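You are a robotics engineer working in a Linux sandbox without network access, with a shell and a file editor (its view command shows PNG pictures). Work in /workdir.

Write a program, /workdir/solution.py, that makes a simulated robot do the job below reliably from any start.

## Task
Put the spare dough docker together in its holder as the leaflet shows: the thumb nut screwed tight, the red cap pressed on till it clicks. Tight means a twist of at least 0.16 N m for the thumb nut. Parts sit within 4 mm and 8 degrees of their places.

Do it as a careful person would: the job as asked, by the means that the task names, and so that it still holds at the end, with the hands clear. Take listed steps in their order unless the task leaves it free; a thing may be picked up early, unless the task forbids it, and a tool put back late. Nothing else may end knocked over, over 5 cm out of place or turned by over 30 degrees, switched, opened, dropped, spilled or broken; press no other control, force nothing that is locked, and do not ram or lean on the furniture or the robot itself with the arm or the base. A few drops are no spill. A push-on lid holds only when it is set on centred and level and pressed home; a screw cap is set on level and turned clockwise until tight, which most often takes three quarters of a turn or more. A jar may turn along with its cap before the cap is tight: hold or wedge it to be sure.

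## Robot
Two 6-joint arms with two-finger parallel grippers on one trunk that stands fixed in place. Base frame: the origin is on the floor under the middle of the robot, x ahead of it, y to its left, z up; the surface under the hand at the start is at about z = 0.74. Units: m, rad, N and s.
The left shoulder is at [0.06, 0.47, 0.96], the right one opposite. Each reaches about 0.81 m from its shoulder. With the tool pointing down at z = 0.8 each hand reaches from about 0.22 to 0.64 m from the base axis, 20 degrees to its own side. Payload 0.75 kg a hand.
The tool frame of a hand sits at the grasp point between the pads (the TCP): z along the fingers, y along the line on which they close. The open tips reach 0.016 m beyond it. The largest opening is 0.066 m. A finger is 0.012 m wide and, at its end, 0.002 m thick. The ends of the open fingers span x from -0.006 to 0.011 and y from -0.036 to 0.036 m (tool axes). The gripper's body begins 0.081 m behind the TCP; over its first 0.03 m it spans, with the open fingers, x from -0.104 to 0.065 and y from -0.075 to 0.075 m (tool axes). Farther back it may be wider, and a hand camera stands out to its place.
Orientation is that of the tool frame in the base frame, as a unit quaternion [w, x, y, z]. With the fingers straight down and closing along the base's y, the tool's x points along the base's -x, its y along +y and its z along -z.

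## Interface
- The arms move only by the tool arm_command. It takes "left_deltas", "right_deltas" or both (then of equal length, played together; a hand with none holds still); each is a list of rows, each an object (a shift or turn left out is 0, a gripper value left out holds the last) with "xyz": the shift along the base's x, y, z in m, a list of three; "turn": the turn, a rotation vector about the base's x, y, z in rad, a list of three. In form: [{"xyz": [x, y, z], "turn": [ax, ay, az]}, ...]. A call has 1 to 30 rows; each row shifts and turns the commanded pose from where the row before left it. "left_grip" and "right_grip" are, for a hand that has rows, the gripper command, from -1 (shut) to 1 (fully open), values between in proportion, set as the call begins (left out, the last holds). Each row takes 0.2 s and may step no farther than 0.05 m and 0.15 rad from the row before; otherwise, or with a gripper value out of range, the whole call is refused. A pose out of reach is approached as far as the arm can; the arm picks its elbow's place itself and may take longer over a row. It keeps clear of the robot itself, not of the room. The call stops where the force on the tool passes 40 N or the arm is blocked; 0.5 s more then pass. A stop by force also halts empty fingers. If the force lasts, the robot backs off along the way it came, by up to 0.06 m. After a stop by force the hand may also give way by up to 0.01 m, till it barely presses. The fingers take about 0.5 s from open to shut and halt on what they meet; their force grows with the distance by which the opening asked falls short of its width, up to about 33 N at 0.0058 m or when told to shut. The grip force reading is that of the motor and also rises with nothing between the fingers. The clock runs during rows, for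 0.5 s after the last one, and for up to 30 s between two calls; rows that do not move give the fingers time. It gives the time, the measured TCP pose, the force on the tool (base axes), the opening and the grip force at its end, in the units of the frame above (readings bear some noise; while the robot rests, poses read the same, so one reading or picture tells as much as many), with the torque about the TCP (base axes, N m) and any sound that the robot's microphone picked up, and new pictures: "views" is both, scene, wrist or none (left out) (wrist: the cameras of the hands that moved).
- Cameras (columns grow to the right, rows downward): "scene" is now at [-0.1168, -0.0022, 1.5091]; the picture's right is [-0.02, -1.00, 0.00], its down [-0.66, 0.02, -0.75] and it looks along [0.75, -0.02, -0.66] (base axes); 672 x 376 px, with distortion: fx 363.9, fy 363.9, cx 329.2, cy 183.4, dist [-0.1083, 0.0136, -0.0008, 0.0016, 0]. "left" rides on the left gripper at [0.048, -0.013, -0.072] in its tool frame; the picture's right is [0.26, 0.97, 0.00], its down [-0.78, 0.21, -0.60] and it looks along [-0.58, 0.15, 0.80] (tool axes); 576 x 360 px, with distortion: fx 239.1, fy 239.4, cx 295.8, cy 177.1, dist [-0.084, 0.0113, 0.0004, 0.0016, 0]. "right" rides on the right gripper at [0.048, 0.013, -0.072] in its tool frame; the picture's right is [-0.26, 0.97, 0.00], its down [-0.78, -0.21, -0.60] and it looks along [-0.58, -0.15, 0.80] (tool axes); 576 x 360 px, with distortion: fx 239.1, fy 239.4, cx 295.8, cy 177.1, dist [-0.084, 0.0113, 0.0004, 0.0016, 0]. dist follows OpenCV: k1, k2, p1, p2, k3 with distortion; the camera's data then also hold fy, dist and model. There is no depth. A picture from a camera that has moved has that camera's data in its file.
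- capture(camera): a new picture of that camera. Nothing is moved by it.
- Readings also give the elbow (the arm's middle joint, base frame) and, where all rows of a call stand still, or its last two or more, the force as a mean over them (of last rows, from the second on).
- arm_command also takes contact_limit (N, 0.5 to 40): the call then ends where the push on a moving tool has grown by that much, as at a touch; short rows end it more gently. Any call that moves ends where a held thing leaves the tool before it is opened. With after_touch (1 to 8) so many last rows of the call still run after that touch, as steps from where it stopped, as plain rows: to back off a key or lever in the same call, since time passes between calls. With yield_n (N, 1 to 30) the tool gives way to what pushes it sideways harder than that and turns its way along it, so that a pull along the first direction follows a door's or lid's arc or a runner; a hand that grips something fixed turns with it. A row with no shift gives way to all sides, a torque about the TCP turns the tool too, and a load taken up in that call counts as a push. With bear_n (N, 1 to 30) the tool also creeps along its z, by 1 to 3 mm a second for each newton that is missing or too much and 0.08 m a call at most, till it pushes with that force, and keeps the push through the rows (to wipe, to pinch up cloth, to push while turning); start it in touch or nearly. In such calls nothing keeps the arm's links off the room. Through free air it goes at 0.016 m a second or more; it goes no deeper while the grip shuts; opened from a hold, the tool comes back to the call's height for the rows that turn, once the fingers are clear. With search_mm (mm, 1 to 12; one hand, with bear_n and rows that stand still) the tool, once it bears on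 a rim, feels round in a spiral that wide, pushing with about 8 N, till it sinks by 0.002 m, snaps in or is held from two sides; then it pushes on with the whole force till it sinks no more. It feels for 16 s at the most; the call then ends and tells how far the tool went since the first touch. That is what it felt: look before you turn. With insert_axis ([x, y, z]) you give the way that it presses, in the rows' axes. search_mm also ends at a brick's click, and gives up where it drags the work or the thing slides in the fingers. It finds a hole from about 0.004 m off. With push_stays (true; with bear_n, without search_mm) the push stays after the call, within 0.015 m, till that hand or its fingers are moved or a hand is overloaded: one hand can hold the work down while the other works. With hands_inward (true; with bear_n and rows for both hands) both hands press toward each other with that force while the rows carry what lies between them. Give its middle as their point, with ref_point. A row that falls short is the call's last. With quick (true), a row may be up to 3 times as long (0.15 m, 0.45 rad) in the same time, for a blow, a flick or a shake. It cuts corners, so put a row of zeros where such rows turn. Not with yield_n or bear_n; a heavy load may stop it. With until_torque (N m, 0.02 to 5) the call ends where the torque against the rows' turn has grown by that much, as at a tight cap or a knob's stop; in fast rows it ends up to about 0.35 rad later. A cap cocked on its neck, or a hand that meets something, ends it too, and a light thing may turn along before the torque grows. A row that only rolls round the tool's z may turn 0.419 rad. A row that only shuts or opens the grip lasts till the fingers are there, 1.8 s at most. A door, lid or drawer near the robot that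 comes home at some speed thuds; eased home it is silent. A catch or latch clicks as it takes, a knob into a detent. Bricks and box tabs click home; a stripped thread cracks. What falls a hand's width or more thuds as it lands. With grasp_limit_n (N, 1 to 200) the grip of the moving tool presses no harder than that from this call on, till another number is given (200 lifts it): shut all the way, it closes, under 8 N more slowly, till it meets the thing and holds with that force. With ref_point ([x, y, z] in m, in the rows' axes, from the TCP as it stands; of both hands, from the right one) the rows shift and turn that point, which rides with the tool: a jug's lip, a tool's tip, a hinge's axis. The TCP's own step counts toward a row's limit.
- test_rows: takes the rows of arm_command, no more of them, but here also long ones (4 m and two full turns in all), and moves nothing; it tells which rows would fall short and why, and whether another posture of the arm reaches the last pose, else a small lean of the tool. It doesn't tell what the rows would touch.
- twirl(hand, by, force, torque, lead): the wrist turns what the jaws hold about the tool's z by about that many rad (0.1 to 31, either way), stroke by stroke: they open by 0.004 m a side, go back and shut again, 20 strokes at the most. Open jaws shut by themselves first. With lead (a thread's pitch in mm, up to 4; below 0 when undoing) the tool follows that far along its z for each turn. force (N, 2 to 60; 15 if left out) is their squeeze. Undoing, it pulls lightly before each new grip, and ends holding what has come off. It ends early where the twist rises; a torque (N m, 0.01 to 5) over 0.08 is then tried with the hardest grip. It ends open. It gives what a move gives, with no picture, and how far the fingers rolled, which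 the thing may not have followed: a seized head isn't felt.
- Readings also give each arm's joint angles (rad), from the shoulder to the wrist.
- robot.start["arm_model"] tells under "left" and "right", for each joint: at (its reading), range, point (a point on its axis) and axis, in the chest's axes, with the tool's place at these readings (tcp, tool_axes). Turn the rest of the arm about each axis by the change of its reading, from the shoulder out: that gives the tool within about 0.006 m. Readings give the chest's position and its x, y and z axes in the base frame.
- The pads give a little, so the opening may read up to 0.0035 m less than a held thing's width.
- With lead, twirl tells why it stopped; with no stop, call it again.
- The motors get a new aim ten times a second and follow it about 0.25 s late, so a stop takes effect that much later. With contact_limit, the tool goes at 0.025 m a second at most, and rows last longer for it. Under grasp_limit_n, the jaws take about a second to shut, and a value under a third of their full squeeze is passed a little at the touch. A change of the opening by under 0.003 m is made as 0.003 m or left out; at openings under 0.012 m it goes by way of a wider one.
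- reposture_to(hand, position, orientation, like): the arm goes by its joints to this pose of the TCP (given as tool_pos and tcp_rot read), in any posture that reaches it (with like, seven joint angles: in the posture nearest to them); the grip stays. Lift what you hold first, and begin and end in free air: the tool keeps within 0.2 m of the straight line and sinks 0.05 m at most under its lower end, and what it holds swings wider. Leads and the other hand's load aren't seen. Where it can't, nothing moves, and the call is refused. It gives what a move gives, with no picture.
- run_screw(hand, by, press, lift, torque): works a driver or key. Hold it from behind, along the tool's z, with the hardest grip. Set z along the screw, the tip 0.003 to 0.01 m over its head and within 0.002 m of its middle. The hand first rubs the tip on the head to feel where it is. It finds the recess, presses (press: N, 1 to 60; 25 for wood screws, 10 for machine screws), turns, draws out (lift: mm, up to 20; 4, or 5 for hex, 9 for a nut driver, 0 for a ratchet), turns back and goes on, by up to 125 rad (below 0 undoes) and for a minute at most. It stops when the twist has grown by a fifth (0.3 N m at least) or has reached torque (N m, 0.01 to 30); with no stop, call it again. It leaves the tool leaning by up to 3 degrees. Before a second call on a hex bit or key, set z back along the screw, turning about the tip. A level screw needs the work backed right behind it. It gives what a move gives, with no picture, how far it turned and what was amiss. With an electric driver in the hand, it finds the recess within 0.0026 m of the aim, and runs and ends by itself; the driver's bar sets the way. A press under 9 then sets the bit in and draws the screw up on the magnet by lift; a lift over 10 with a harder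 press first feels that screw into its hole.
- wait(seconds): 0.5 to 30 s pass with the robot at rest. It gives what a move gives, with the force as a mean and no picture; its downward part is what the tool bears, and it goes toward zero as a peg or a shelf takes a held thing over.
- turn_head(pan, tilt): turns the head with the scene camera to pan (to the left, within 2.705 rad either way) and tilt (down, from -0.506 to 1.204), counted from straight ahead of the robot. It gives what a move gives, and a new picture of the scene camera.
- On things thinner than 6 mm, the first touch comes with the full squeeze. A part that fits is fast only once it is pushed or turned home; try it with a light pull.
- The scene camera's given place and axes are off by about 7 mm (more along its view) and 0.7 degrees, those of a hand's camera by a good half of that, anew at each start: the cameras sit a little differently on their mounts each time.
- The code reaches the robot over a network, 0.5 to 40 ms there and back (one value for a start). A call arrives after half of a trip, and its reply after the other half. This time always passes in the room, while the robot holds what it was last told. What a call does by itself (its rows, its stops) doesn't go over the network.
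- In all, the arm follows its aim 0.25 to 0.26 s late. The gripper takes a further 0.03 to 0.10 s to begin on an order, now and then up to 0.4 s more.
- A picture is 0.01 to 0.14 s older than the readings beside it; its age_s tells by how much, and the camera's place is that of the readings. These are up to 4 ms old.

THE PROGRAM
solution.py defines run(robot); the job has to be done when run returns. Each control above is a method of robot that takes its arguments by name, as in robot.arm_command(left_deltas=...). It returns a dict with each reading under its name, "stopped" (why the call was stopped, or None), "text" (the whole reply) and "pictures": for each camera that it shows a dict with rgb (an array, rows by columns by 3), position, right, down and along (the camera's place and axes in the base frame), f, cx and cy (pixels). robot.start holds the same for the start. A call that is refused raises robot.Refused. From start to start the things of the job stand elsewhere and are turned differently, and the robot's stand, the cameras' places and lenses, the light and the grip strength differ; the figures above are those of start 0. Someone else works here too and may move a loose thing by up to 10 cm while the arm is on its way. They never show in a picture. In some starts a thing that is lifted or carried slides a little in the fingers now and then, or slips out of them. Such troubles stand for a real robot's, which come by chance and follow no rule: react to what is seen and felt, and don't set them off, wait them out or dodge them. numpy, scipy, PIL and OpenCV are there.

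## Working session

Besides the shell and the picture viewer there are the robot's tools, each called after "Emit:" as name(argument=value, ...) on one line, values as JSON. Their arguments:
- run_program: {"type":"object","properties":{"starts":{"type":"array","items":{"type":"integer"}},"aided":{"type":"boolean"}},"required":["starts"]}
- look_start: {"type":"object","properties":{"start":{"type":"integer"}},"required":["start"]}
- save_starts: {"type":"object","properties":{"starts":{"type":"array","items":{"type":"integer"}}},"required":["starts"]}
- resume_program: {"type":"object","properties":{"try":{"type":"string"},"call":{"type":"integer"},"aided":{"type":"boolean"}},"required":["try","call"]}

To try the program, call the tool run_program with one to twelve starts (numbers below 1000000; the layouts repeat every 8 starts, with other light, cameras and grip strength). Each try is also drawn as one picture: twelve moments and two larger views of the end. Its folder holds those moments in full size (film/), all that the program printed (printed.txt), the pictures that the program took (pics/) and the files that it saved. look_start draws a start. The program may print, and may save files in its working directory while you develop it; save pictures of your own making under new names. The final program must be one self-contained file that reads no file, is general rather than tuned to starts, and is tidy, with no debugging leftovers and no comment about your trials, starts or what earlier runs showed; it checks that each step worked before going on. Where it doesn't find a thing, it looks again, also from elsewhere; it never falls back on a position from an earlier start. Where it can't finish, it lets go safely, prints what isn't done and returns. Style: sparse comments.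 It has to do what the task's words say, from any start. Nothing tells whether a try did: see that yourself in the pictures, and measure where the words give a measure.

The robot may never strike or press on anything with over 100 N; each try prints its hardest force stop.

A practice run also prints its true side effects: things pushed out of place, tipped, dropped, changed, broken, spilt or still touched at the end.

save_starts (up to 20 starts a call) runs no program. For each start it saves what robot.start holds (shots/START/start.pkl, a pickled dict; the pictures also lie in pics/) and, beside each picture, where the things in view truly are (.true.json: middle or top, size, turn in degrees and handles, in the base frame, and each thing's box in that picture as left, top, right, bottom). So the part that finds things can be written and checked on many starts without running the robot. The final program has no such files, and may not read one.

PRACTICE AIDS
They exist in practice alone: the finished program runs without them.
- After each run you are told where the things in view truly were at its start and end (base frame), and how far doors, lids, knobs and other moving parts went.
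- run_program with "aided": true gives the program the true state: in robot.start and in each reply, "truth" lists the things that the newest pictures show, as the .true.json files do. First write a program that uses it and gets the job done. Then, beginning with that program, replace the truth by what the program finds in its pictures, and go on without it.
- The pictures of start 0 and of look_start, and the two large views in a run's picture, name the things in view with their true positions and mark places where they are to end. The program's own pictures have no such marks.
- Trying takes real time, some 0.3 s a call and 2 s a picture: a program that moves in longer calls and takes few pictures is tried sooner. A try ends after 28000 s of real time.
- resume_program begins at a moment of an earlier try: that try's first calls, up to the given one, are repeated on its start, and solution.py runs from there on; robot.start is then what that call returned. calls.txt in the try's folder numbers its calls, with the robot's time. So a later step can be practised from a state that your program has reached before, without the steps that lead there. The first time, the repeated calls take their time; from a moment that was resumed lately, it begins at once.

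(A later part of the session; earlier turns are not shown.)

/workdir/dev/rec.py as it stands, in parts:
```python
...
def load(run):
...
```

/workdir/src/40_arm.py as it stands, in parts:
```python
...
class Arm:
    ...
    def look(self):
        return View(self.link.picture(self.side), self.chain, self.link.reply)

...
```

```bash
cd /workdir; cat dev/rec.py dev/obs.py dev/model.py dev/lib.py dev/data.py; nproc; free -g; ls runs/019_start26 | head -20; ls runs/019_start26/pics | head -40
```

```text
from lib import *
import pickle
def load(run):
    D=pickle.load(open(glob.glob(f'/workdir/runs/{run}*/dev.pkl')[0],'rb'))
    ch={h:Chain(D['start'],h) for h in ('left','right')}
    if D['cps']:
        for h,a in zip(ch,next(iter(D['cps'].values()))['arms']): ch[h].errors[:]=a[0]
    def mk(d):
        v=View.__new__(View); v.__dict__.update(d); v.chain=ch.get(d['side']); return v
    D['ch']=ch; D['mk']=mk
    D['rec']=[(r[0],[mk(d) for d in r[1]])+tuple(r[2:]) for r in D['rec']]
    return D
def held_tiles(r,**k):
    _,V,tip,q,hold,fit=r[:6]; hold=Hold(*hold); T=[]
    for v in V:
        c=v.tcp+v.tool@hold.centre
        p=outline(hold.kind,c,v.tool@attitude(0,hold.tilt)[2],v.place)[0]
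        p=np.vstack([p[~behind_fingers(v,p)],axle_outline(tip,v.place,.012 if hold.kind=='cap' else THREAD)[0]])
        T.append(tile(v,c-.012*UP,p,text=f'{hold.kind} {fit:.2f} ax {q:.2f}',**{**dict(w=150,hh=150,s=3),**k}))
    return T
"""collects pixel sightings of the table parts in all recorded hand views -> dev/obs.pkl"""
import sys; sys.path.insert(0,'/workdir/dev')
from rec import *
OUT={}
for s in range(24,32):
    D=load(f'019_start{s}')
    parts=[Part(*p) for p in next(iter(D['cps'].values()))['room'][2]]
    marks=np.array([p.place for p in parts]); here=set(range(len(parts))); obs=[]
    hist={}
    for n,k,r in D['log']:
        pass
    for r in D['rec']:
        if r[0]=='chosen':
            now=[Part(*p) for p in r[2]]
            here={i for i in here if any(norm(p.place-marks[i])<1e-6 for p in now)}
        if r[0] not in ('survey','lying'): continue
        for v in r[1]:
            L=[]
            for i in here:
                p=parts[i]; d=norm(p.place-v.place)
                if not v.shows(v.project(p.place),25 if d<.2 else 12) or d>.5: continue
                if r[0]=='survey': x,q=fit_lying([v],p.kind,p.place)
                else:
                    x,q=fit_near([v],p.kind,p.place,.014,0.)
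                if q>(.72 if r[0]=='survey' else .6): L.append((i,v.project(x),norm(x-v.place),q))
            obs.append(dict(tag=r[0],side=v.side,q=v.q,L=L,focal=v.focal,centre=v.centre,dist=v.dist,fing=sight_fingers(v) if r[0]=='survey' else []))
    OUT[s]=dict(obs=obs,marks=marks,kinds=[p.kind for p in parts],start={k:v for k,v in D['start'].items() if k!='truth'},errors={h:c.errors for h,c in D['ch'].items()})
    for pic in OUT[s]['start']['pictures'].values(): pic.pop('rgb',None)
    print(s,len(obs),sum(len(o['L']) for o in obs),flush=True)
pickle.dump(OUT,open('/workdir/dev/obs.pkl','wb'))
import sys; sys.path.insert(0,'/workdir/dev')
from lib import *
import pickle
OBS=pickle.load(open('/workdir/dev/obs.pkl','rb'))
def fk(c,q,shift=None):
    R,t,axes,points=np.eye(3),np.zeros(3),[],[]
    P=c.points if shift is None else c.points+shift[:6]
    for axis,point,angle in zip(c.axes,P,q-c.at):
        axes.append(R@axis); points.append(R@point+t); R=R@turn(axis*angle); t=points[-1]-R@point
    return R@(c.tcp if shift is None else c.tcp+shift[6])+t,R@c.tool,np.array(axes),np.array(points)
def torque(c,q):
    p,R,A,P=fk(c,q)
    M=[(1,.8,(P[1]+P[2])/2),(2,.9,(P[2]+P[4])/2),(4,.3,P[4]),(5,.9,p+R@[-.01,0,-.11])]
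    return np.array([sum(m*9.8*-np.cross(A[j],x-P[j])[2] for k,m,x in M if k>=j) for j in range(6)])
TERMS={'off':(6,.04),'rot':(3,.007),'sh':(3,.007),'sag':(6,None),'gain':(6,.02),'harm':(12,.015),'harm2':(12,.01),'harm3':(12,.007),'harm4':(12,.005),'len':(3,.003),'base':(6,None),'f':(1,.01),'back':(6,.01),'cxy':(2,2.),'k1':(1,.01)}
SP={'sag':np.array([1e-9,.005,.005,.03,.02,.1]),'base':np.array([.005]*3+[.01]*3)}
def solve(s,terms,train=('survey','lying'),show=False):
    D=OBS[s]; ch={h:Chain(D['start'],h) for h in ('left','right')}
    sp=np.concatenate([SP.get(t,np.full(TERMS[t][0],TERMS[t][1] or 0.)) for t in terms]); n=len(sp)
    O=[o for o in D['obs'] if o['L']]
    for o in O: o['tau']=torque(ch[o['side']],o['q'])
    def un(x):
        out={};k=0
        for t in terms: out[t]=(x*sp)[k:k+TERMS[t][0]]; k+=TERMS[t][0]
        return out
    def view(o,E):
        c=ch[o['side']]; q=o['q']; g=lambda t:E.get(t,np.zeros(TERMS[t][0]))
        d=g('off')+g('sag')*o['tau']+g('gain')*(q-[0,.5,1.3,0,.5,0])+g('harm')[:6]*np.sin(q)+g('harm')[6:]*np.cos(q)+g('harm2')[:6]*np.sin(2*q)+g('harm2')[6:]*np.cos(2*q)+g('harm3')[:6]*np.sin(3*q)+g('harm3')[6:]*np.cos(3*q)+g('harm4')[:6]*np.sin(4*q)+g('harm4')[6:]*np.cos(4*q)+g('back')*np.tanh(o['tau']/.05)
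        sh=np.zeros((7,3)); L=g('len')
        sh[2:]+=unit(c.points[2]-c.points[1])*L[0]; sh[3:]+=c.axes[3]*L[1]; sh[5:]+=c.axes[5]*L[2]
        p,R,_,_=fk(c,q+d,sh); B=turn(g('base')[3:]); p=c.shoulder+B@(p-c.shoulder)+g('base')[:3]; R=B@R
        v=View.__new__(View); v.focal=o['focal']*(1+g('f')[0]); v.centre=o['centre']+g('cxy'); v.dist=o['dist']+np.eye(5)[0]*g('k1')[0]
        v.tcp,v.tool=p,R; v.place=p+R@(c.mount[0]+g('sh')); v.axes=R@turn(g('rot'))@c.mount[1]
        return v
    def res(o,E,M):
        v=view(o,E); pts=[M[i] for i,*_ in o['L']]+[v.tcp+v.tool@m for m,_ in o['fing']]
        return (v.project(np.array(pts))-np.array([l[1] for l in o['L']]+[u for _,u in o['fing']])).ravel()
    x=np.zeros(2*n+2*len(D['marks']))
    for k,h in enumerate(ch): x[k*n:k*n+12]=D['errors'][h]/sp[:12]
    def MM(x): return D['marks']+np.c_[x[2*n:].reshape(-1,2)*.02,np.zeros(len(D['marks']))]
    T=[o for o in O if o['tag'] in train]
    for it in range(5):
        rows=[np.eye(len(x))]; rhs=[-x]; M=MM(x)
        for o in T:
            k=n*(o['side']=='right'); xx=x[k:k+n]; r=res(o,un(xx),M); J=np.zeros((len(r),len(x)))
            for j in range(n): J[:,k+j]=(res(o,un(xx+np.eye(n)[j]*1e-3),M)-r)*1e3
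            for j in range(2):
                dr=(res(o,un(xx),M+np.eye(3)[j]*2e-5)-r)*1e3
                for a,(i,*_) in enumerate(o['L']): J[2*a:2*a+2,2*n+2*i+j]=dr[2*a:2*a+2]
            sc=np.array([max(.15,.05/l[2]) for l in o['L']]+[.3]*len(o['fing']))*(3 if it<2 else 1)
            w=np.repeat((sc**2+(r.reshape(-1,2)**2).sum(1)/4)**-.5,2); rows.append(J*w[:,None]); rhs.append(-r*w)
        x=x+np.linalg.lstsq(np.vstack(rows),np.concatenate(rhs),rcond=None)[0]
    out={}
    for o in O:
        k=n*(o['side']=='right'); r=res(o,un(x[k:k+n]),MM(x)).reshape(-1,2)[:len(o['L'])]
        out.setdefault(o['tag'],[]).extend(norm(r,axis=1)*([l[2]/.24 for l in o['L']]))
    if show:
        for k in (0,n): print('   ',{t:(v*1e3).round(1).tolist() for t,v in un(x[k:k+n]).items() if t not in ('rot','sh')})
    return ' '.join(f"{np.median(v):.2f}/{np.percentile(v,90):.2f}" for v in out.values())
B=['off','rot','sh']
if __name__=='__main__':
    for extra in ([],['sag'],['gain'],['harm'],['len'],['base'],['f','cxy','k1'],['back']):
        print(extra,' | '.join(solve(s,B+extra) for s in (24,26,27,31,28)),flush=True)
import glob,sys,time
sys.path.insert(0,'/workdir/dev')
exec(''.join(open(f).read() for f in sorted(glob.glob('/workdir/src/*.py'))))
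import data
from PIL import Image
np.set_printoptions(precision=2,suppress=True,linewidth=190)
def views_of(L):
    ch={h:Chain(L[0][2],h) for h in ('left','right')}
    V=[]
    for i,h,r in data.shots(L):
        v=View(r['pictures'][h],ch.get(h),r); v.i=i; v.h=h; V.append(v)
    return ch,V
def tile(v,ctr,pts=(),w=90,hh=70,s=4,gam=.7,text=''):
    u=v.project(ctr); x0,y0=int(u[0])-w//2,int(u[1])-hh//2
    im=np.array(Image.fromarray((255*(v.rgb/255.)**gam).astype('uint8')).crop((x0,y0,x0+w,y0+hh)).resize((w*s,hh*s),Image.BICUBIC))
    if len(pts):
        for P in (v.project(pts)-[x0,y0]+.5)*s-.5: cv2.circle(im,(int(round(P[0])),int(round(P[1]))),1,(255,0,255),-1)
    im=np.ascontiguousarray(im[::-1,::-1]) if v.chain else im
    cv2.putText(im,text,(2,12),0,.45,(255,255,0),1)
    return im
def sheet(T,c=5,f='/tmp/m.png'):
    T=list(T)+[np.zeros_like(T[0])]*(-len(T)%c)
    Image.fromarray(np.vstack([np.hstack(T[i:i+c]) for i in range(0,len(T),c)])).save(f)
def calibrated(s):
    import pickle
    E,marks=pickle.load(open('/workdir/dev/cal.pkl','rb'))[s]
    ch,V=views_of(data.load(s))
    for h in ch: ch[h].errors[:]=E[h]
    for v in V:
        if v.chain: v.relocate()
    return ch,V,marks
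import pickle,json,numpy as np
RUNS={16:'013',20:'013',22:'013',17:'014',18:'014',19:'014',21:'014',23:'014'}
SHORT={'brass bush':'bush','spiked wheel':'wheel','wheel spacer':'spacer','thumb nut':'nut','axle cap':'cap','docker frame':'frame'}
def load(s): return pickle.load(open(f'/workdir/runs/{RUNS[s]}_start{s}/log.pkl','rb'))
def shots(L):
    for i,(n,k,r) in enumerate(L):
        if n=='capture': yield i,k['camera'],r
        elif n=='turn_head': yield i,'scene',r
def truth(s): return json.load(open('/workdir/dev/truth.json'))[str(s%8)]
2
               total        used        free      shared  buff/cache   available
Mem:               3           0           3           0           0           3
Swap:              0           0           0
calls.txt
dev.pkl
film
film.png
pics
printed.txt
solution.py
000_left.json
000_left.png
000_right.json
000_right.png
000_scene.json
000_scene.png
003_scene.json
003_scene.png
006_left.json
006_left.png
008_left.json
008_left.png
011_left.json
011_left.png
013_left.json
013_left.png
015_left.json
015_left.png
018_left.json
018_left.png
020_left.json
020_left.png
025_right.json
025_right.png
027_right.json
027_right.png
029_right.json
029_right.png
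032_right.json
032_right.png
034_right.json
034_right.png
036_right.json
036_right.png
038_right.json
038_right.png
041_scene.json
041_scene.png
046_right.json
046_right.png
```

```bash
cd /workdir; head -c 6000 runs/019_start26/printed.txt; echo; head -50 runs/019_start26/calls.txt
```

```text
stock [2, 6, 5, 1, 1] tip [541.1  32.  924. ] 0.5
  cal [-0.3  0.7 -0.9 -0.4  0.9 -1.6 -0.2 -0.7 -0.5] [ 4.4 -4.5 -4.2]
  cal [ 2.3  1.5 -1.  -5.8 -1.5  3.8 -0.2 -1.4 -0.1] [ 2.3  0.4 -4.2]
== 0 bush call 35 t 34 real 42
  lying #42 right [ 651.  -100.7  743. ] d[-7.7 -5.9 -1.5] ph 0.0 q 0.16 yaw 0 clr 4 T[2.  2.7 1. ] yaw -82.0 tilt 0
SETBACK the bush is not where it was
== 0 bush call 45 t 51 real 55
  lying #52 right [654.7 -97.9 744.3] d[-6.5 -5.1 -0.2] ph 0.0 q 0.19 yaw 0 clr 4 T[-1.7 -0.1 -0.3] yaw -82.0 tilt 0
SETBACK the bush is not where it was
== 0 bush call 55 t 62 real 65
  lying #62 right [655.1 -97.6 744. ] d[-6.1 -4.9 -0.5] ph 0.0 q 0.20 yaw 0 clr 4 T[-2.1 -0.4 -0. ] yaw -82.0 tilt 0
SETBACK the bush is not where it was
== 0 bush call 65 t 73 real 76
  lying #72 right [654.8 -97.7 744. ] d[-6.4 -4.9 -0.5] ph 0.0 q 0.19 yaw 0 clr 4 T[-1.8 -0.3 -0. ] yaw -82.0 tilt 0
SETBACK the bush is not where it was
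== 0 bush call 75 t 84 real 89
  lying #82 right [653.3 -99.2 743.2] d[-8.  -6.3 -1.3] ph 0.0 q 0.21 yaw 0 clr 4 T[-0.3  1.2  0.8] yaw -82.0 tilt 0
SETBACK the bush is not where it was
== 0 bush call 85 t 96 real 102
  lying #92 right [655.  -98.4 744. ] d[-6.3 -5.7 -0.5] ph 0.0 q 0.15 yaw 0 clr 4 T[-2.   0.4 -0. ] yaw -82.0 tilt 0
SETBACK the bush is not where it was
Traceback (most recent call last):
  File "solution.py", line 1250, in run
    try: (EXPERIMENT or Job.work)(job)
         ~~~~~~~~~~~~~~~~~~~~~~~~^^^^^
  File "solution.py", line 1166, in work
    self.persist(self.mount, kind)
    ~~~~~~~~~~~~^^^^^^^^^^^^^^^^^^
  File "solution.py", line 1159, in persist
    raise Trouble(reason)
<run_path>.Trouble: the bush is not where it was
                                                                                                                                                                                                                                                                                                                                                                                                                                                                                                                                                                                                                                                                                                                                                                                                                                                                                                                                                                                                                                                                                                                                                                                                                                                                                                                                                                                                                                                                                                                                                                                                                                                                                                              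                                                                                                                                                                                                                                                                                                                                                                                                                                                                                                                                                                                                                                                                                                                                                                                                                                                                                      
FAILED at 0: Trouble(Setback('the bush is not where it was')) calls 95 clock 106.8 real 116

1 2.3 s reposture_to
2 4.5 s reposture_to
3 5.7 s turn_head
4 6.8 s arm_command
5 8.5 s reposture_to
6 8.5 s capture
7 10.0 s reposture_to
8 10.0 s capture
9 11.1 s reposture_to
10 11.1 s capture
11 13.5 s reposture_to
12 13.5 s capture
13 15.0 s reposture_to
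14 15.0 s capture
15 16.2 s reposture_to
16 16.2 s capture
17 17.7 s reposture_to
18 17.7 s capture
19 19.9 s reposture_to
20 21.0 s arm_command
21 22.6 s reposture_to
22 22.6 s capture
23 24.1 s reposture_to
24 24.1 s capture
25 25.2 s reposture_to
26 25.2 s capture
27 27.7 s reposture_to
28 27.7 s capture
29 29.1 s reposture_to
30 29.1 s capture
31 30.3 s reposture_to
32 30.3 s capture
33 31.8 s reposture_to
34 31.8 s capture
35 34.0 s reposture_to
36 39.3 s capture
37 41.4 s arm_command
38 43.7 s reposture_to
39 44.9 s reposture_to
40 44.9 s capture
41 46.3 s arm_command
42 46.3 s capture
43 47.1 s reposture_to
44 48.4 s reposture_to
45 50.7 s reposture_to
46 50.7 s capture
47 52.5 s arm_command
48 54.8 s reposture_to
49 56.1 s reposture_to
50 56.1 s capture
```

```bash
cd /workdir; cat > /tmp/a.py <<'E'
import sys; sys.path.insert(0,'/workdir/dev')
from rec import *
import json
for s in (26,24,27,31):
    D=load(f'019_start{s}')
    L=D['log']
    if s==26:
        print(L[4][0],L[4][2]); print(L[5][0],L[5][2]); print(open(f'/workdir/runs/019_start{s}/pics/006_left.json').read())
    print(s)
    for i,(n,k,r) in enumerate(L[:45]):
        if n=='capture' and k['camera']!='scene':
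            h=k['camera']; p=L[i-1][2]
            if h+'_tool_pos' in r:
                print(i,h,L[i-1][0],(np.array(r[h+'_tool_pos'])-p[h+'_tool_pos'])*1e3,(np.array(r[h+'_joint angles'])-p[h+'_joint angles'])*1e3,r['clock']-p['clock'])
E
python3 /tmp/a.py
```

```text
reposture_to {'stopped': None, 'text': 'clock: 8.5\nleft_tool_pos: [0.2992, 0.3003, 0.9895]\nleft_tcp_rot: [0.13, -0.001, 0.992, -0.001]\nleft_contact_force: [-2.2, 1.9, -1.1]\nleft_ft_torque: [-0.1, -0.02, -0.04]\nleft_grip_width: 0.066\nleft_grip_force: 0.2\nleft_joint angles: [0.733, -0.312, 0.0, 2.157, -0.192, 1.108, 0.805]\nleft_elbow: [0.0331, 0.4941, 1.2639]\nright_tool_pos: [0.4116, -0.4012, 1.0079]\nright_tcp_rot: [0.415, -0.087, 0.905, 0.042]\nright_contact_force: [2.8, -0.4, 0.4]\nright_ft_torque: [-0.02, 0.07, -0.02]\nright_grip_width: 0.066\nright_grip_force: 0.1\nright_joint angles: [0.19, -0.421, 0.0, 2.403, 0.016, 0.298, -0.016]\nright_elbow: [-0.0069, -0.483, 1.2581]\nchest position: [0.0, 0.0001, 0.9599]\nchest axes: [[1.0, 0.0, 0.0], [0.0, 1.0, 0.0], [0.0, 0.0, 1.0]]\nhead pan, tilt: [0.002, 0.85]', 'clock': 8.5, 'left_tool_pos': [0.2992, 0.3003, 0.9895], 'left_tcp_rot': [0.13, -0.001, 0.992, -0.001], 'left_contact_force': [-2.2, 1.9, -1.1], 'left_ft_torque': [-0.1, -0.02, -0.04], 'left_grip_width': 0.066, 'left_grip_force': 0.2, 'left_joint angles': [0.733, -0.312, 0.0, 2.157, -0.192, 1.108, 0.805], 'left_elbow': [0.0331, 0.4941, 1.2639], 'right_tool_pos': [0.4116, -0.4012, 1.0079], 'right_tcp_rot': [0.415, -0.087, 0.905, 0.042], 'right_contact_force': [2.8, -0.4, 0.4], 'right_ft_torque': [-0.02, 0.07, -0.02], 'right_grip_width': 0.066, 'right_grip_force': 0.1, 'right_joint angles': [0.19, -0.421, 0.0, 2.403, 0.016, 0.298, -0.016], 'right_elbow': [-0.0069, -0.483, 1.2581], 'chest position':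 [0.0, 0.0001, 0.9599], 'chest axes': [[1.0, 0.0, 0.0], [0.0, 1.0, 0.0], [0.0, 0.0, 1.0]], 'head pan, tilt': [0.002, 0.85], 'real': 1798497161.6311905}
capture {'stopped': None, 'text': 'taken', 'taken': '', 'real': 1798497162.1582708}
{"position": [0.2343, 0.2875, 1.0468], "right": [-0.2498, 0.966, -0.0668], "down": [0.5971, 0.208, 0.7747], "along": [0.7622, 0.1538, -0.6288], "f": 239.1, "cx": 295.8, "cy": 177.1, "fy": 239.4, "dist": [-0.084, 0.0113, 0.0004, 0.0016, 0], "model": "radial", "age_s": 0.107}
26
24
27
31
```

```bash
cd /workdir; cat > /tmp/a.py <<'E'
import sys; sys.path.insert(0,'/workdir/dev')
from rec import *
import json
for s in (26,24,27,31):
    D=load(f'019_start{s}')
    L=[l for l in D['log'] if l[0]!='capture']
    print(s)
    for (n,k,r),(n2,k2,r2) in list(zip(L,L[1:]))[:60]:
        if n=='reposture_to':
            h=k['hand']
            still = (n2=='reposture_to' and k2['hand']!=h) or n2=='turn_head' or (n2=='arm_command' and all(not x for x in k2.get(h+'_deltas',[])))
            if still: print(n2,h,(np.array(r2[h+'_tool_pos'])-r[h+'_tool_pos'])*1e3,(np.array(r2[h+'_joint angles'])-r[h+'_joint angles'])*1e3,round(r2['clock']-r['clock'],1))
    ages=[json.load(open(f))['age_s'] for f in sorted(glob.glob(f'/workdir/runs/019_start{s}/pics/*.json')) if 'true' not in f][:20]
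    print(ages)
E
python3 /tmp/a.py
```

```text
26
reposture_to left [-0.1  1.   0. ] [ -3.  -2.   0.   2.  14.   0. -15.] 2.2
turn_head right [-0.1  0.  -0.2] [ 0.  0.  0.  0.  0. -2.  0.] 1.2
arm_command left [-0.2  0.2 -0.2] [ 0. -2.  0.  2.  0. -2.  0.] 1.1
arm_command right [ 0.4 -0.9  0.6] [ -5.  -1.   0.   2.  19.  -7. -19.] 7.4
arm_command right [-0.3  0.  -0.3] [ 0. -2.  0.  2.  2. -2.  0.] 1.8
arm_command right [-0.3 -0.1 -0.3] [ 0. -2.  0.  0.  0.  0.  0.] 1.8
arm_command right [-0.5 -0.2 -0.2] [-1. -2.  0.  1.  0.  0.  0.] 1.9
arm_command right [-0.7 -0.5 -0.5] [ 0. -2.  0.  3. -4. -2.  2.] 1.7
arm_command right [-0.4 -0.9 -0.8] [-4.  0.  0.  3.  4.  0. -6.] 1.9
[0.115, 0.125, 0.116, 0.124, 0.107, 0.119, 0.121, 0.107, 0.106, 0.104, 0.106, 0.119, 0.111, 0.122, 0.109, 0.121, 0.129, 0.098, 0.109, 0.116]
24
reposture_to left [-0.8  0.  -0.5] [ -1.  -4.   0.   7.   8.  -7. -11.] 2.4
turn_head right [-0.2 -0.2 -0.1] [ 0.  0.  0.  2.  0.  0. -2.] 1.2
arm_command left [-0.2  0.  -0.2] [ 0. -2.  0.  2.  2.  0.  0.] 1.1
arm_command right [-0.1  0.5  0.2] [  0.  -1.   0.   3.  14. -11. -15.] 7.4
arm_command right [-0.5 -2.1 -0.7] [  0.   0.   0.   6. -40.  -6.  43.] 2.3
[0.042, 0.023, 0.039, 0.046, 0.043, 0.028, 0.024, 0.022, 0.018, 0.044, 0.028, 0.04, 0.025, 0.032, 0.02, 0.015, 0.041, 0.026, 0.039, 0.035]
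27
reposture_to left [-0.2  0.1 -0.2] [0. 0. 0. 0. 0. 0. 2.] 2.2
turn_head right [-0.1 -0.4  0.2] [-2. -2.  0.  2.  0.  0. -6.] 1.1
arm_command left [-0.1  0.  -0.1] [0. 0. 0. 2. 0. 0. 0.] 1.1
reposture_to right [ 0.1 -0.5  0.6] [ 0. -2.  0. -2. -9.  0. 18.] 0.7
reposture_to left [0.1 0.  0.1] [ 0.  2.  0.  0. -2.  0.  0.] 0.8
turn_head right [0.3 0.  0.2] [ 1.  2.  0. -2. -4. -2.  0.] 1.0
arm_command left [-0.1  0.1 -0.2] [-2.  0.  0.  2. -2. -2.  0.] 1.1
arm_command right [-1.1 -0.7 -1. ] [ 0. -1.  0.  4. -5.  2.  9.] 7.2
arm_command right [-0.2 -0.1 -0.3] [0. 0. 0. 2. 0. 0. 0.] 1.9
[0.118, 0.121, 0.125, 0.114, 0.107, 0.128, 0.116, 0.12, 0.128, 0.113, 0.101, 0.097, 0.119, 0.117, 0.111, 0.109, 0.104, 0.125, 0.125, 0.117]
31
reposture_to left [-0.4  0.  -0.4] [-2.  0.  0.  4.  5.  0. -5.] 2.2
turn_head right [-0.7 -1.5 -0.8] [  1.  -2.   0.   5. -36.  -6.  42.] 1.1
arm_command left [-0.1  0.3 -0.2] [ 0.  0.  0.  1. -5. -1.  5.] 1.2
arm_command right [-0.2 -1.3 -0.5] [ -2.  -1.   0.   5. -13.  -5.  10.] 7.7
arm_command right [-0.8 -0.5 -1.2] [-2.  0.  0.  3.  4. -2. -2.] 2.1
[0.098, 0.074, 0.09, 0.074, 0.087, 0.099, 0.098, 0.075, 0.083, 0.092, 0.094, 0.083, 0.072, 0.094, 0.104, 0.079, 0.078, 0.09, 0.074, 0.1]
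```

```bash
cd /workdir
for s in 24 25 30 31; do echo "#### $s"; grep -E "swing 0|press|over|seated|SETBACK|DONE|FAILED|!" runs/019_start$s/printed.txt | grep -v "^ *$" | cut -c1-170 | sed 's/^ *//' | awk '!/seated/ || /q 0.[0-6]/' | tail -48; done
```

```text
#### 24
! 587 reposture_to ['stops so far: 1, the hardest at 40 N'] None
! 588 reposture_to ['stops so far: 1, the hardest at 40 N'] None
! 590 arm_command ['stops so far: 1, the hardest at 40 N'] None
! 592 arm_command ['stops so far: 1, the hardest at 40 N'] None
! 593 arm_command ['stops so far: 1, the hardest at 40 N'] None
! 594 arm_command ['stops so far: 1, the hardest at 40 N'] None
! 595 arm_command ['stops so far: 1, the hardest at 40 N'] None
! 596 arm_command ['stops so far: 1, the hardest at 40 N'] None
! 597 arm_command ['stops so far: 1, the hardest at 40 N'] None
! 598 reposture_to ['stops so far: 1, the hardest at 40 N'] None
! 599 reposture_to ['stops so far: 1, the hardest at 40 N'] None
! 600 arm_command ['stops so far: 1, the hardest at 40 N'] None
! 602 arm_command ['stops so far: 1, the hardest at 40 N'] None
! 604 arm_command ['stops so far: 1, the hardest at 40 N'] None
! 605 arm_command ['stops so far: 1, the hardest at 40 N'] None
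! 606 arm_command ['stops so far: 1, the hardest at 40 N'] None
! 607 arm_command ['stops so far: 1, the hardest at 40 N'] None
! 608 arm_command ['stops so far: 1, the hardest at 40 N'] None
! 609 arm_command ['stops so far: 1, the hardest at 40 N'] None
! 610 arm_command ['stops so far: 1, the hardest at 40 N'] None
! 612 arm_command ['stops so far: 1, the hardest at 40 N'] None
! 613 reposture_to ['stops so far: 1, the hardest at 40 N'] None
! 614 reposture_to ['stops so far: 1, the hardest at 40 N'] None
! 615 arm_command ['stops so far: 1, the hardest at 40 N'] None
! 616 reposture_to ['stops so far: 1, the hardest at 40 N'] None
! 617 reposture_to ['stops so far: 1, the hardest at 40 N'] None
! 618 arm_command ['stops so far: 1, the hardest at 40 N'] None
! 620 arm_command ['stops so far: 1, the hardest at 40 N'] None
! 622 reposture_to ['stops so far: 1, the hardest at 40 N'] None
! 623 arm_command ['stops so far: 1, the hardest at 40 N'] None
! 624 reposture_to ['stops so far: 1, the hardest at 40 N'] None
! 625 arm_command ['stops so far: 1, the hardest at 40 N'] None
over #625 r2916 [-0.9 -0.2  7.1] e[-2  7  0  0  6 -1] F[ 1.2 -0.2  2. ] Tz-0.01 w0.0
! 626 arm_command ['stops so far: 1, the hardest at 40 N'] None
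press 8 #626 r2920 [-0.8 -0.3  0.6] e[ 0  0  5  3 -5 -2] F[-2.8  0.9  6.3] Tz-0.02 w0.0
! 627 arm_command ['stops so far: 1, the hardest at 40 N'] None
press 12 #627 r2937 [-0.8  0.6  0.6] e[ -1  -3  -1   4 -12  -3] F[1.4 0.5 7.8] Tz-0.02 w0.0
! 628 arm_command ['stops so far: 1, the hardest at 40 N'] None
press 16 #628 r2952 [-0.8  1.4  0.4] e[ -3 -11  -8  -5 -19  -2] F[ 1.6  0.6 10.7] Tz-0.02 w0.0
! 629 arm_command ['stops so far: 1, the hardest at 40 N'] None
press 20 #629 r2969 [-1.   1.8  0. ] e[ -5 -22 -17  -6 -27   3] F[ 2.4 -0.3 16.3] Tz-0.01 w0.0
! 630 arm_command ['heard: snap', 'stops so far: 1, the hardest at 40 N'] None
press 24 #630 r2985 [-1.4  1.3 -0.7] e[ -4 -30 -21  -1 -30  -2] F[ 2.  -0.4 20.7] Tz0.01 w0.0
pressed #630 r2985 [-1.4  1.3 -0.7] e[ -4 -30 -21  -1 -30  -2] F[ 2.  -0.4 20.7] Tz0.01 w0.0
! 631 arm_command ['stops so far: 1, the hardest at 40 N'] None
! 632 arm_command ['stops so far: 1, the hardest at 40 N'] None
! 633 reposture_to ['stops so far: 1, the hardest at 40 N'] None
DONE calls 633 clock 867.4 real 3012
#### 25
SETBACK the spacer could not be gripped
seated #408 [0.2 0.2 1. ] q 0.67 T[3.9 3.2 0.4] yaw -88.0 tilt 0 | frame T[2.4 2.9 0. ] yaw -89.0 tilt 0
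swing 0 twist 0.01 #550 r932 [-1.   0.4 -1.3] e[  4  38   2 -21   5  24] F[ 7.1 -0.2 -1.6] Tz0.01 w43.0
swing 0 twist 0.03 #552 r984 [ 0.3 -1.1  6.8] e[  5  28  -1 -12   6  10] F[ 5.  -0.9  1.5] Tz0.02 w28.7
swing 0 twist 0.05 #555 r1137 [-0.9 -0.9  7. ] e[  5  23   6 -15   1   8] F[ 0.2 -0.8  2.7] Tz0.05 w29.0
swing 0 twist 0.01 #558 r1241 [ 0.  -0.8  6.8] e[ 4 26  5 -4 -3 -7] F[ 1.2 -1.   2.1] Tz0.00 w28.7
swing 0 twist 0.03 #561 r1351 [-0.9 -0.7  6.8] e[ 4 24  6 -5  2 -2] F[-1.9 -0.8  1.9] Tz0.03 w28.3
swing 0 twist 0.01 #564 r1479 [ 0.  -0.6  7.1] e[ 4 26  0 -5  5 -2] F[ 3.6 -0.   2.5] Tz0.01 w29.0
swing 0 twist 0.02 #567 r1566 [ 0.1 -0.7  6.6] e[ 4 27  2 -9  1  0] F[ 4.2 -0.8  2.2] Tz0.02 w28.7
swing 0 twist 0.03 #570 r1671 [-0.4 -1.1  6.7] e[  5  27  -1 -12  11   7] F[-2.2  0.1  4.2] Tz0.03 w28.3
swing 0 twist 0.02 #573 r1772 [-0.  -0.6  6.1] e[  2  28   1   8   4 -14] F[ 4.6 -0.3  1. ] Tz0.02 w29.0
swing 0 twist 0.01 #576 r1875 [-0.3 -0.8  6.8] e[  5  26   2 -21   6  17] F[ 4.3 -0.6  0.8] Tz0.01 w28.7
swing 0 twist -0.00 #579 r1977 [-0.6 -0.9  7.1] e[  2  24   4  17   4 -28] F[2.1 0.7 2.6] Tz0.00 w28.3
swing 0 twist 0.03 #582 r2104 [-0.4 -1.   6.7] e[  6  26   1 -19   7  12] F[-0.3 -0.4  2.9] Tz0.03 w29.0
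swing 0 twist -0.04 #585 r2235 [-0.3 -0.7  7.1] e[  4  25   3 -11   4   3] F[ 3.6 -0.3  2.9] Tz-0.04 w29.0
swing 0 twist 0.00 #588 r2397 [-0.3 -0.8  6.9] e[  5  26   1 -23   6  21] F[ 5.3 -0.8  2.6] Tz0.00 w28.3
swing 0 twist 0.01 #591 r2523 [-0.4 -1.   7.4] e[  5  24   4 -14   3  12] F[ 3.2 -0.4  3.3] Tz0.01 w29.0
swing 0 twist 0.01 #594 r2643 [-0.1 -0.8  6.8] e[ 4 26  4 -5  0 -5] F[ 4.6 -0.6  2.4] Tz0.01 w29.0
swing 0 twist 0.02 #597 r2729 [-1.  -1.2  6.7] e[  3  25   1   8  11 -18] F[-1.6 -1.4  3.2] Tz0.01 w28.3
swing 0 twist 0.03 #600 r2816 [-0.1 -1.1  6.8] e[  5  27   0 -18   7  12] F[ 2.4 -1.4  0.8] Tz0.02 w29.0
swing 0 twist 0.02 #603 r2911 [-0.4 -1.   6.9] e[  5  25   5 -11   1   3] F[ 0.1 -0.6  2.5] Tz0.02 w29.0
swing 0 twist 0.02 #606 r2990 [ 0.2 -0.8  6.8] e[ 4 28 -3 -7 11 -2] F[ 1.7 -0.7  3.4] Tz0.02 w28.3
swing 0 twist 0.15 #609 r3091 [-0.7 -0.5  7. ] e[ 3 24  3 -4  6  3] F[ 1.1 -0.1  3.1] Tz0.15 w29.0
swing 0 twist 0.22 #612 r3173 [0.9 2.3 7.6] e[-1 28 -2  1  4 -2] F[ 8.3 -0.3  0.6] Tz0.22 w28.3
swing 0 twist 0.33 #615 r3251 [-0.2  2.4  6.7] e[  2  26   2 -37   5  42] F[ 4.7 -0.1  1. ] Tz0.33 w28.3
swing 0 twist 0.26 #618 r3344 [0.  2.2 6.3] e[-1 27  1  0  4  0] F[ 5.8 -1.1  1.6] Tz0.25 w28.3
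over #667 r3408 [-1.  -0.5  7.3] e[ 0  5  1 -9  9 10] F[ 0.3 -0.4  1.7] Tz-0.02 w0.0
press 8 #668 r3413 [-1.1 -0.3  0.8] e[ 0 -1  6  0 -3  2] F[-1.4 -0.5  4.3] Tz-0.01 w0.0
press 12 #669 r3430 [-1.2 -0.2  0.4] e[ -2  -8  -3   5 -11  -2] F[-1.2  0.4  8.9] Tz-0.04 w0.0
! 670 arm_command ['heard: snap'] None
press 16 #670 r3446 [-1.4 -0.1 -0. ] e[  0 -14 -10   5 -20  -3] F[ 1.2  0.9 12.9] Tz-0.01 w0.0
pressed #670 r3446 [-1.4 -0.1 -0. ] e[  0 -14 -10   5 -20  -3] F[ 1.2  0.9 12.9] Tz-0.01 w0.0
DONE calls 673 clock 945.6 real 3476
#### 30
! 81 arm_command ['stopped in row 4 (left hand): the held thing left the tool; the commanded pose is now the measured one'] stopped in row 4 (left hand): the held thin
SETBACK the left arm stopped: stopped in row 4 (left hand): the held thing left the tool; the commanded pose is now the measured one
swing 0 twist 0.00 #526 r855 [-1.6  0.7  0.4] e[ 0 33  3 -9  8  4] F[ 5.4 -0.3 -1. ] Tz0.00 w43.0
swing 0 twist -0.01 #528 r893 [1.  0.5 6.8] e[-2 28 -2  4  2  0] F[ 3.5 -0.7  1.9] Tz-0.01 w28.6
swing 0 twist -0.00 #531 r978 [-1.3  2.6  6.3] e[ 2 23  3  2 10 11] F[-2.3  0.1  3.2] Tz0.00 w29.1
swing 0 twist 0.01 #534 r1081 [-0.5  2.7  6.7] e[ 2 24  4  1  3  9] F[-1.8  0.3  2.6] Tz0.01 w28.7
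swing 0 twist 0.03 #537 r1223 [-1.1  2.7  6.4] e[ 2 23  4  4  5  0] F[-1.9  0.   2. ] Tz0.03 w28.7
swing 0 twist -0.02 #540 r1346 [-0.8  2.7  6.7] e[  1  24   0  16  12 -12] F[-3.8  0.6  2.9] Tz-0.02 w29.1
swing 0 twist -0.02 #543 r1470 [-1.4  2.5  6.6] e[  0  22   5  18   7 -18] F[-5.4 -0.3  4.3] Tz-0.02 w28.3
swing 0 twist -0.01 #546 r1584 [-1.3  2.6  6.6] e[  0  22   5  27   6 -19] F[-1.4 -0.5  0.6] Tz-0.01 w29.0
swing 0 twist 0.04 #549 r1694 [-0.9  2.6  6.4] e[ 2 24  4 -4  4 14] F[ 0.4 -0.2  1.8] Tz0.04 w28.7
swing 0 twist 0.05 #552 r1797 [-0.9  2.5  6.9] e[ 2 23  2  2  9  3] F[0.6 0.2 2.6] Tz0.05 w29.0
swing 0 twist 0.03 #555 r1907 [-0.6  2.7  6.9] e[ 2 24  2  2  7  5] F[0.  0.4 2.6] Tz0.03 w28.9
swing 0 twist 0.02 #558 r1997 [-1.9  2.4  6.6] e[ 2 21  7 -6  7  9] F[-1.1 -0.4  2.6] Tz0.02 w28.3
swing 0 twist -0.03 #561 r2078 [-1.3  2.6  6.7] e[ 2 22  4 -7  8 16] F[-1.6 -0.4  1.1] Tz-0.03 w29.0
swing 0 twist 0.02 #564 r2156 [-0.7  2.4  6.6] e[ 1 24  3 12  5 -3] F[ 3.3 -0.4  1.5] Tz0.02 w29.0
swing 0 twist 0.01 #567 r2242 [-0.9  2.4  6.9] e[  0  23   3  20   7 -21] F[-1.1  0.5  2.6] Tz0.01 w28.3
swing 0 twist -0.02 #570 r2330 [-0.4  2.4  6.8] e[ 2 24  2  0  5  4] F[ 1.5 -0.5  2.1] Tz-0.02 w29.1
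swing 0 twist 0.02 #573 r2417 [-1.2  2.5  6.7] e[ 2 23  2 -3 12 14] F[-3.5 -0.1  2.3] Tz0.02 w28.7
swing 0 twist 0.02 #576 r2516 [-0.8  2.5  6.6] e[ 1 23  5  5  3  2] F[ 1.6 -0.8  0.7] Tz0.02 w28.7
swing 0 twist -0.00 #579 r2630 [-1.5  2.5  7. ] e[ 2 21  3 -6 12 16] F[-2.4  0.4  2.2] Tz0.00 w29.1
swing 0 twist 0.02 #582 r2724 [-0.6  2.2  6.7] e[ 1 24  2  5  6 -3] F[ 1.4 -0.5  2.6] Tz0.02 w28.5
swing 0 twist 0.02 #585 r2794 [-1.   2.4  6.4] e[  0  24   1  19  13 -14] F[-1.3  0.7  1.7] Tz0.02 w29.0
swing 0 twist 0.08 #588 r2859 [-1.3  2.5  6.4] e[ 1 23  4  9  8 -1] F[1.9 0.7 0.4] Tz0.08 w28.5
swing 0 twist 0.15 #591 r2936 [0.1 2.2 6.5] e[ 0 26  1 11  3 -7] F[ 5.7 -0.5  0. ] Tz0.15 w28.3
swing 0 twist 0.12 #594 r2998 [-0.6  2.5  6. ] e[  1  25   5  14   0 -16] F[ 0.7 -0.2  1.9] Tz0.12 w28.3
swing 0 twist 0.28 #597 r3081 [0.3 2.  5.8] e[  2  28  -1 -14   5  14] F[ 5.3  0.4 -0.6] Tz0.28 w28.3
swing 0 twist 0.22 #600 r3170 [-0.2  1.6  5.8] e[ 0 27 -1  2  9 -3] F[ 5.1 -0.3  0.1] Tz0.22 w28.3
swing 0 twist 0.23 #603 r3241 [-0.2  2.2  6.1] e[ 2 26  3 -5  2  5] F[2.4 0.6 0.6] Tz0.23 w28.3
swing 0 twist 0.20 #606 r3306 [-0.9  2.4  5.8] e[ 2 25  5 -2  2 -1] F[ 4.9 -0.9  0.3] Tz0.20 w28.3
swing 0 twist 0.22 #609 r3378 [-0.2  2.5  6.2] e[ 2 26  2 -2  4  4] F[ 5.4 -0.1 -0.2] Tz0.22 w28.3
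swing 0 twist 0.25 #612 r3458 [0.7 1.7 5.8] e[  2  29  -3 -16   6  16] F[ 6.  -0.6 -0.2] Tz0.25 w28.3
over #656 r3512 [-1.6 -0.7  6.4] e[ 2  7  5 -2 -1  1] F[ 1.6 -0.2  1.9] Tz0.01 w0.0
press 8 #657 r3516 [-1.6 -0.5  0.3] e[ 0  1  6  0 -5  0] F[-0.7  1.   4.4] Tz-0.01 w0.0
press 12 #658 r3527 [-1.6 -0.7  0.1] e[ -3  -6  -3   2 -13  -3] F[-0.8 -0.2  8.8] Tz0.03 w0.0
press 16 #659 r3542 [-1.6 -0.6 -0.2] e[ -3 -13 -11  -1 -17   2] F[ 0.4 -1.2 13. ] Tz0.04 w0.0
press 20 #660 r3558 [-1.7 -0.7 -0.3] e[  1 -19 -16  -3 -23   1] F[ 0.4 -0.1 15.8] Tz0.01 w0.0
! 661 arm_command ['heard: snap'] None
press 24 #661 r3573 [-2.2 -1.1 -1.3] e[  1 -28 -23  -3 -29   3] F[ 1.1  0.4 20.4] Tz0.01 w0.0
pressed #661 r3573 [-2.2 -1.1 -1.3] e[  1 -28 -23  -3 -29   3] F[ 1.1  0.4 20.4] Tz0.01 w0.0
DONE calls 664 clock 945.6 real 3600
#### 31
swing 0 twist -0.03 #495 r686 [-0.4 -0.4 -0.5] e[  4  38   1 -12   3  11] F[ 5.6 -0.8 -1.2] Tz-0.03 w42.8
swing 0 twist -0.01 #497 r722 [-0.   0.   6.3] e[ 3 27  3 -7  0 -5] F[ 4.1 -0.7  1.2] Tz-0.01 w28.6
swing 0 twist 0.03 #500 r798 [ 0.2 -0.   6.2] e[ 3 30 -4 -5 10 -7] F[ 1.2 -1.1  1.4] Tz0.02 w28.8
swing 0 twist 0.01 #503 r877 [0.1 0.  6.4] e[  2  28   2   4   2 -15] F[ 3.4 -1.3  2.6] Tz0.00 w29.1
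swing 0 twist 0.00 #506 r959 [-0.   0.1  6.4] e[ 3 28  0 -5  6 -3] F[ 5.4 -0.5  1.7] Tz0.00 w28.6
swing 0 twist 0.05 #509 r1050 [-0.2  0.2  6.3] e[  3  27   2 -10   4  -3] F[-0.2 -0.3  2. ] Tz0.05 w28.8
swing 0 twist 0.04 #512 r1134 [-0.4  0.4  6.1] e[ 2 28  1 -8  7 -1] F[ 0.4 -0.7  1.9] Tz0.04 w29.1
swing 0 twist 0.06 #515 r1216 [-0.   0.4  5.8] e[  3  28   1 -12   4  -1] F[2.2 1.3 2.5] Tz0.07 w28.6
swing 0 twist 0.03 #518 r1304 [0.3 0.1 6.6] e[  4  28   0 -19   4   7] F[-0.  -0.7  2.6] Tz0.03 w28.8
swing 0 twist 0.01 #521 r1385 [0.1 0.4 6.4] e[ 2 28  0 -7  6 -3] F[ 1.7 -0.2  0.9] Tz0.01 w29.1
swing 0 twist 0.00 #524 r1487 [-0.3  0.3  5.9] e[  1  28   0   9   9 -22] F[ 2.2 -0.3  3.6] Tz0.00 w28.3
swing 0 twist 0.02 #527 r1576 [-0.5  0.3  5.7] e[  2  28   0  -2  10 -17] F[ 0.7 -0.6  2.1] Tz0.02 w28.6
swing 0 twist 0.00 #530 r1659 [-0.6  0.1  5.8] e[  2  27   3   2   4 -15] F[ 0.1 -0.1  1.7] Tz0.00 w29.1
swing 0 twist 0.02 #533 r1743 [-0.2  0.3  6. ] e[ 2 28  1 -5  6 -5] F[ 1.7 -1.5  2.7] Tz0.01 w28.6
swing 0 twist 0.01 #536 r1838 [-0.2  0.3  6. ] e[  4  28   1 -26   6  14] F[2.2 0.4 2.3] Tz0.01 w28.6
swing 0 twist 0.03 #539 r1929 [-0.1  0.2  5.7] e[ 2 29 -1 -1  8 -8] F[ 1.3 -0.   2.6] Tz0.03 w29.1
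swing 0 twist 0.02 #542 r2022 [-0.1  0.3  6.5] e[  2  27   0  -1   7 -10] F[ 1.6 -0.3  1.2] Tz0.02 w28.6
swing 0 twist 0.02 #545 r2131 [-0.3  0.4  6.2] e[ 2 28 -4 -7 15 -7] F[-0.4  0.3  1.9] Tz0.02 w28.6
swing 0 twist 0.03 #548 r2233 [-0.6  0.3  6.1] e[ 2 27  0 -1 10 -8] F[ 2.2 -0.7  1.4] Tz0.03 w28.8
swing 0 twist 0.01 #551 r2333 [-0.8  0.4  6. ] e[  1  27   0   9  12 -21] F[ 0.8 -0.5  1.2] Tz0.01 w28.3
swing 0 twist 0.18 #554 r2439 [-0.1  0.4  6.1] e[  3  27   3 -13   1   9] F[ 1.2 -1.   2.9] Tz0.17 w28.6
swing 0 twist 0.36 #557 r2531 [4.3 3.6 6.4] e[ -3  39 -13  -1  -5   9] F[25.9 -0.7 -0.6] Tz0.36 w28.0
swing 0 twist 0.35 #560 r2618 [4.5 3.3 6.6] e[ -3  38 -10  -1 -11   9] F[22.8  0.2  0.5] Tz0.35 w28.0
over #611 r2700 [-0.6  0.3  7.1] e[ 2  7 -1  5  7 -4] F[ 0.3 -0.2  1.4] Tz-0.04 w0.0
press 8 #612 r2705 [-0.7  0.4  0.1] e[ 0  1  6  0 -3 -2] F[-2.3 -0.6  4.7] Tz0.00 w0.0
press 12 #613 r2721 [-0.7  0.7 -0.6] e[ -2  -5  -5   6 -11  -3] F[-1.3  0.3  9.7] Tz-0.05 w0.0
press 16 #614 r2740 [-0.6  0.8 -0.6] e[ -1 -11 -11   7 -16  -5] F[-0.4  0.6 11.6] Tz-0.03 w0.0
press 20 #615 r2760 [-0.7  0.8 -0.8] e[  1 -20 -21   7 -24  -5] F[ 2.4 -0.4 16.1] Tz0.04 w0.0
! 616 arm_command ['heard: snap'] None
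press 24 #616 r2775 [-0.9  1.  -1.6] e[  0 -28 -26   8 -28  -5] F[ 3.4  0.9 20.1] Tz0.00 w0.0
pressed #616 r2775 [-0.9  1.  -1.6] e[  0 -28 -26   8 -28  -5] F[ 3.4  0.9 20.1] Tz0.00 w0.0
DONE calls 619 clock 851.6 real 2801
```

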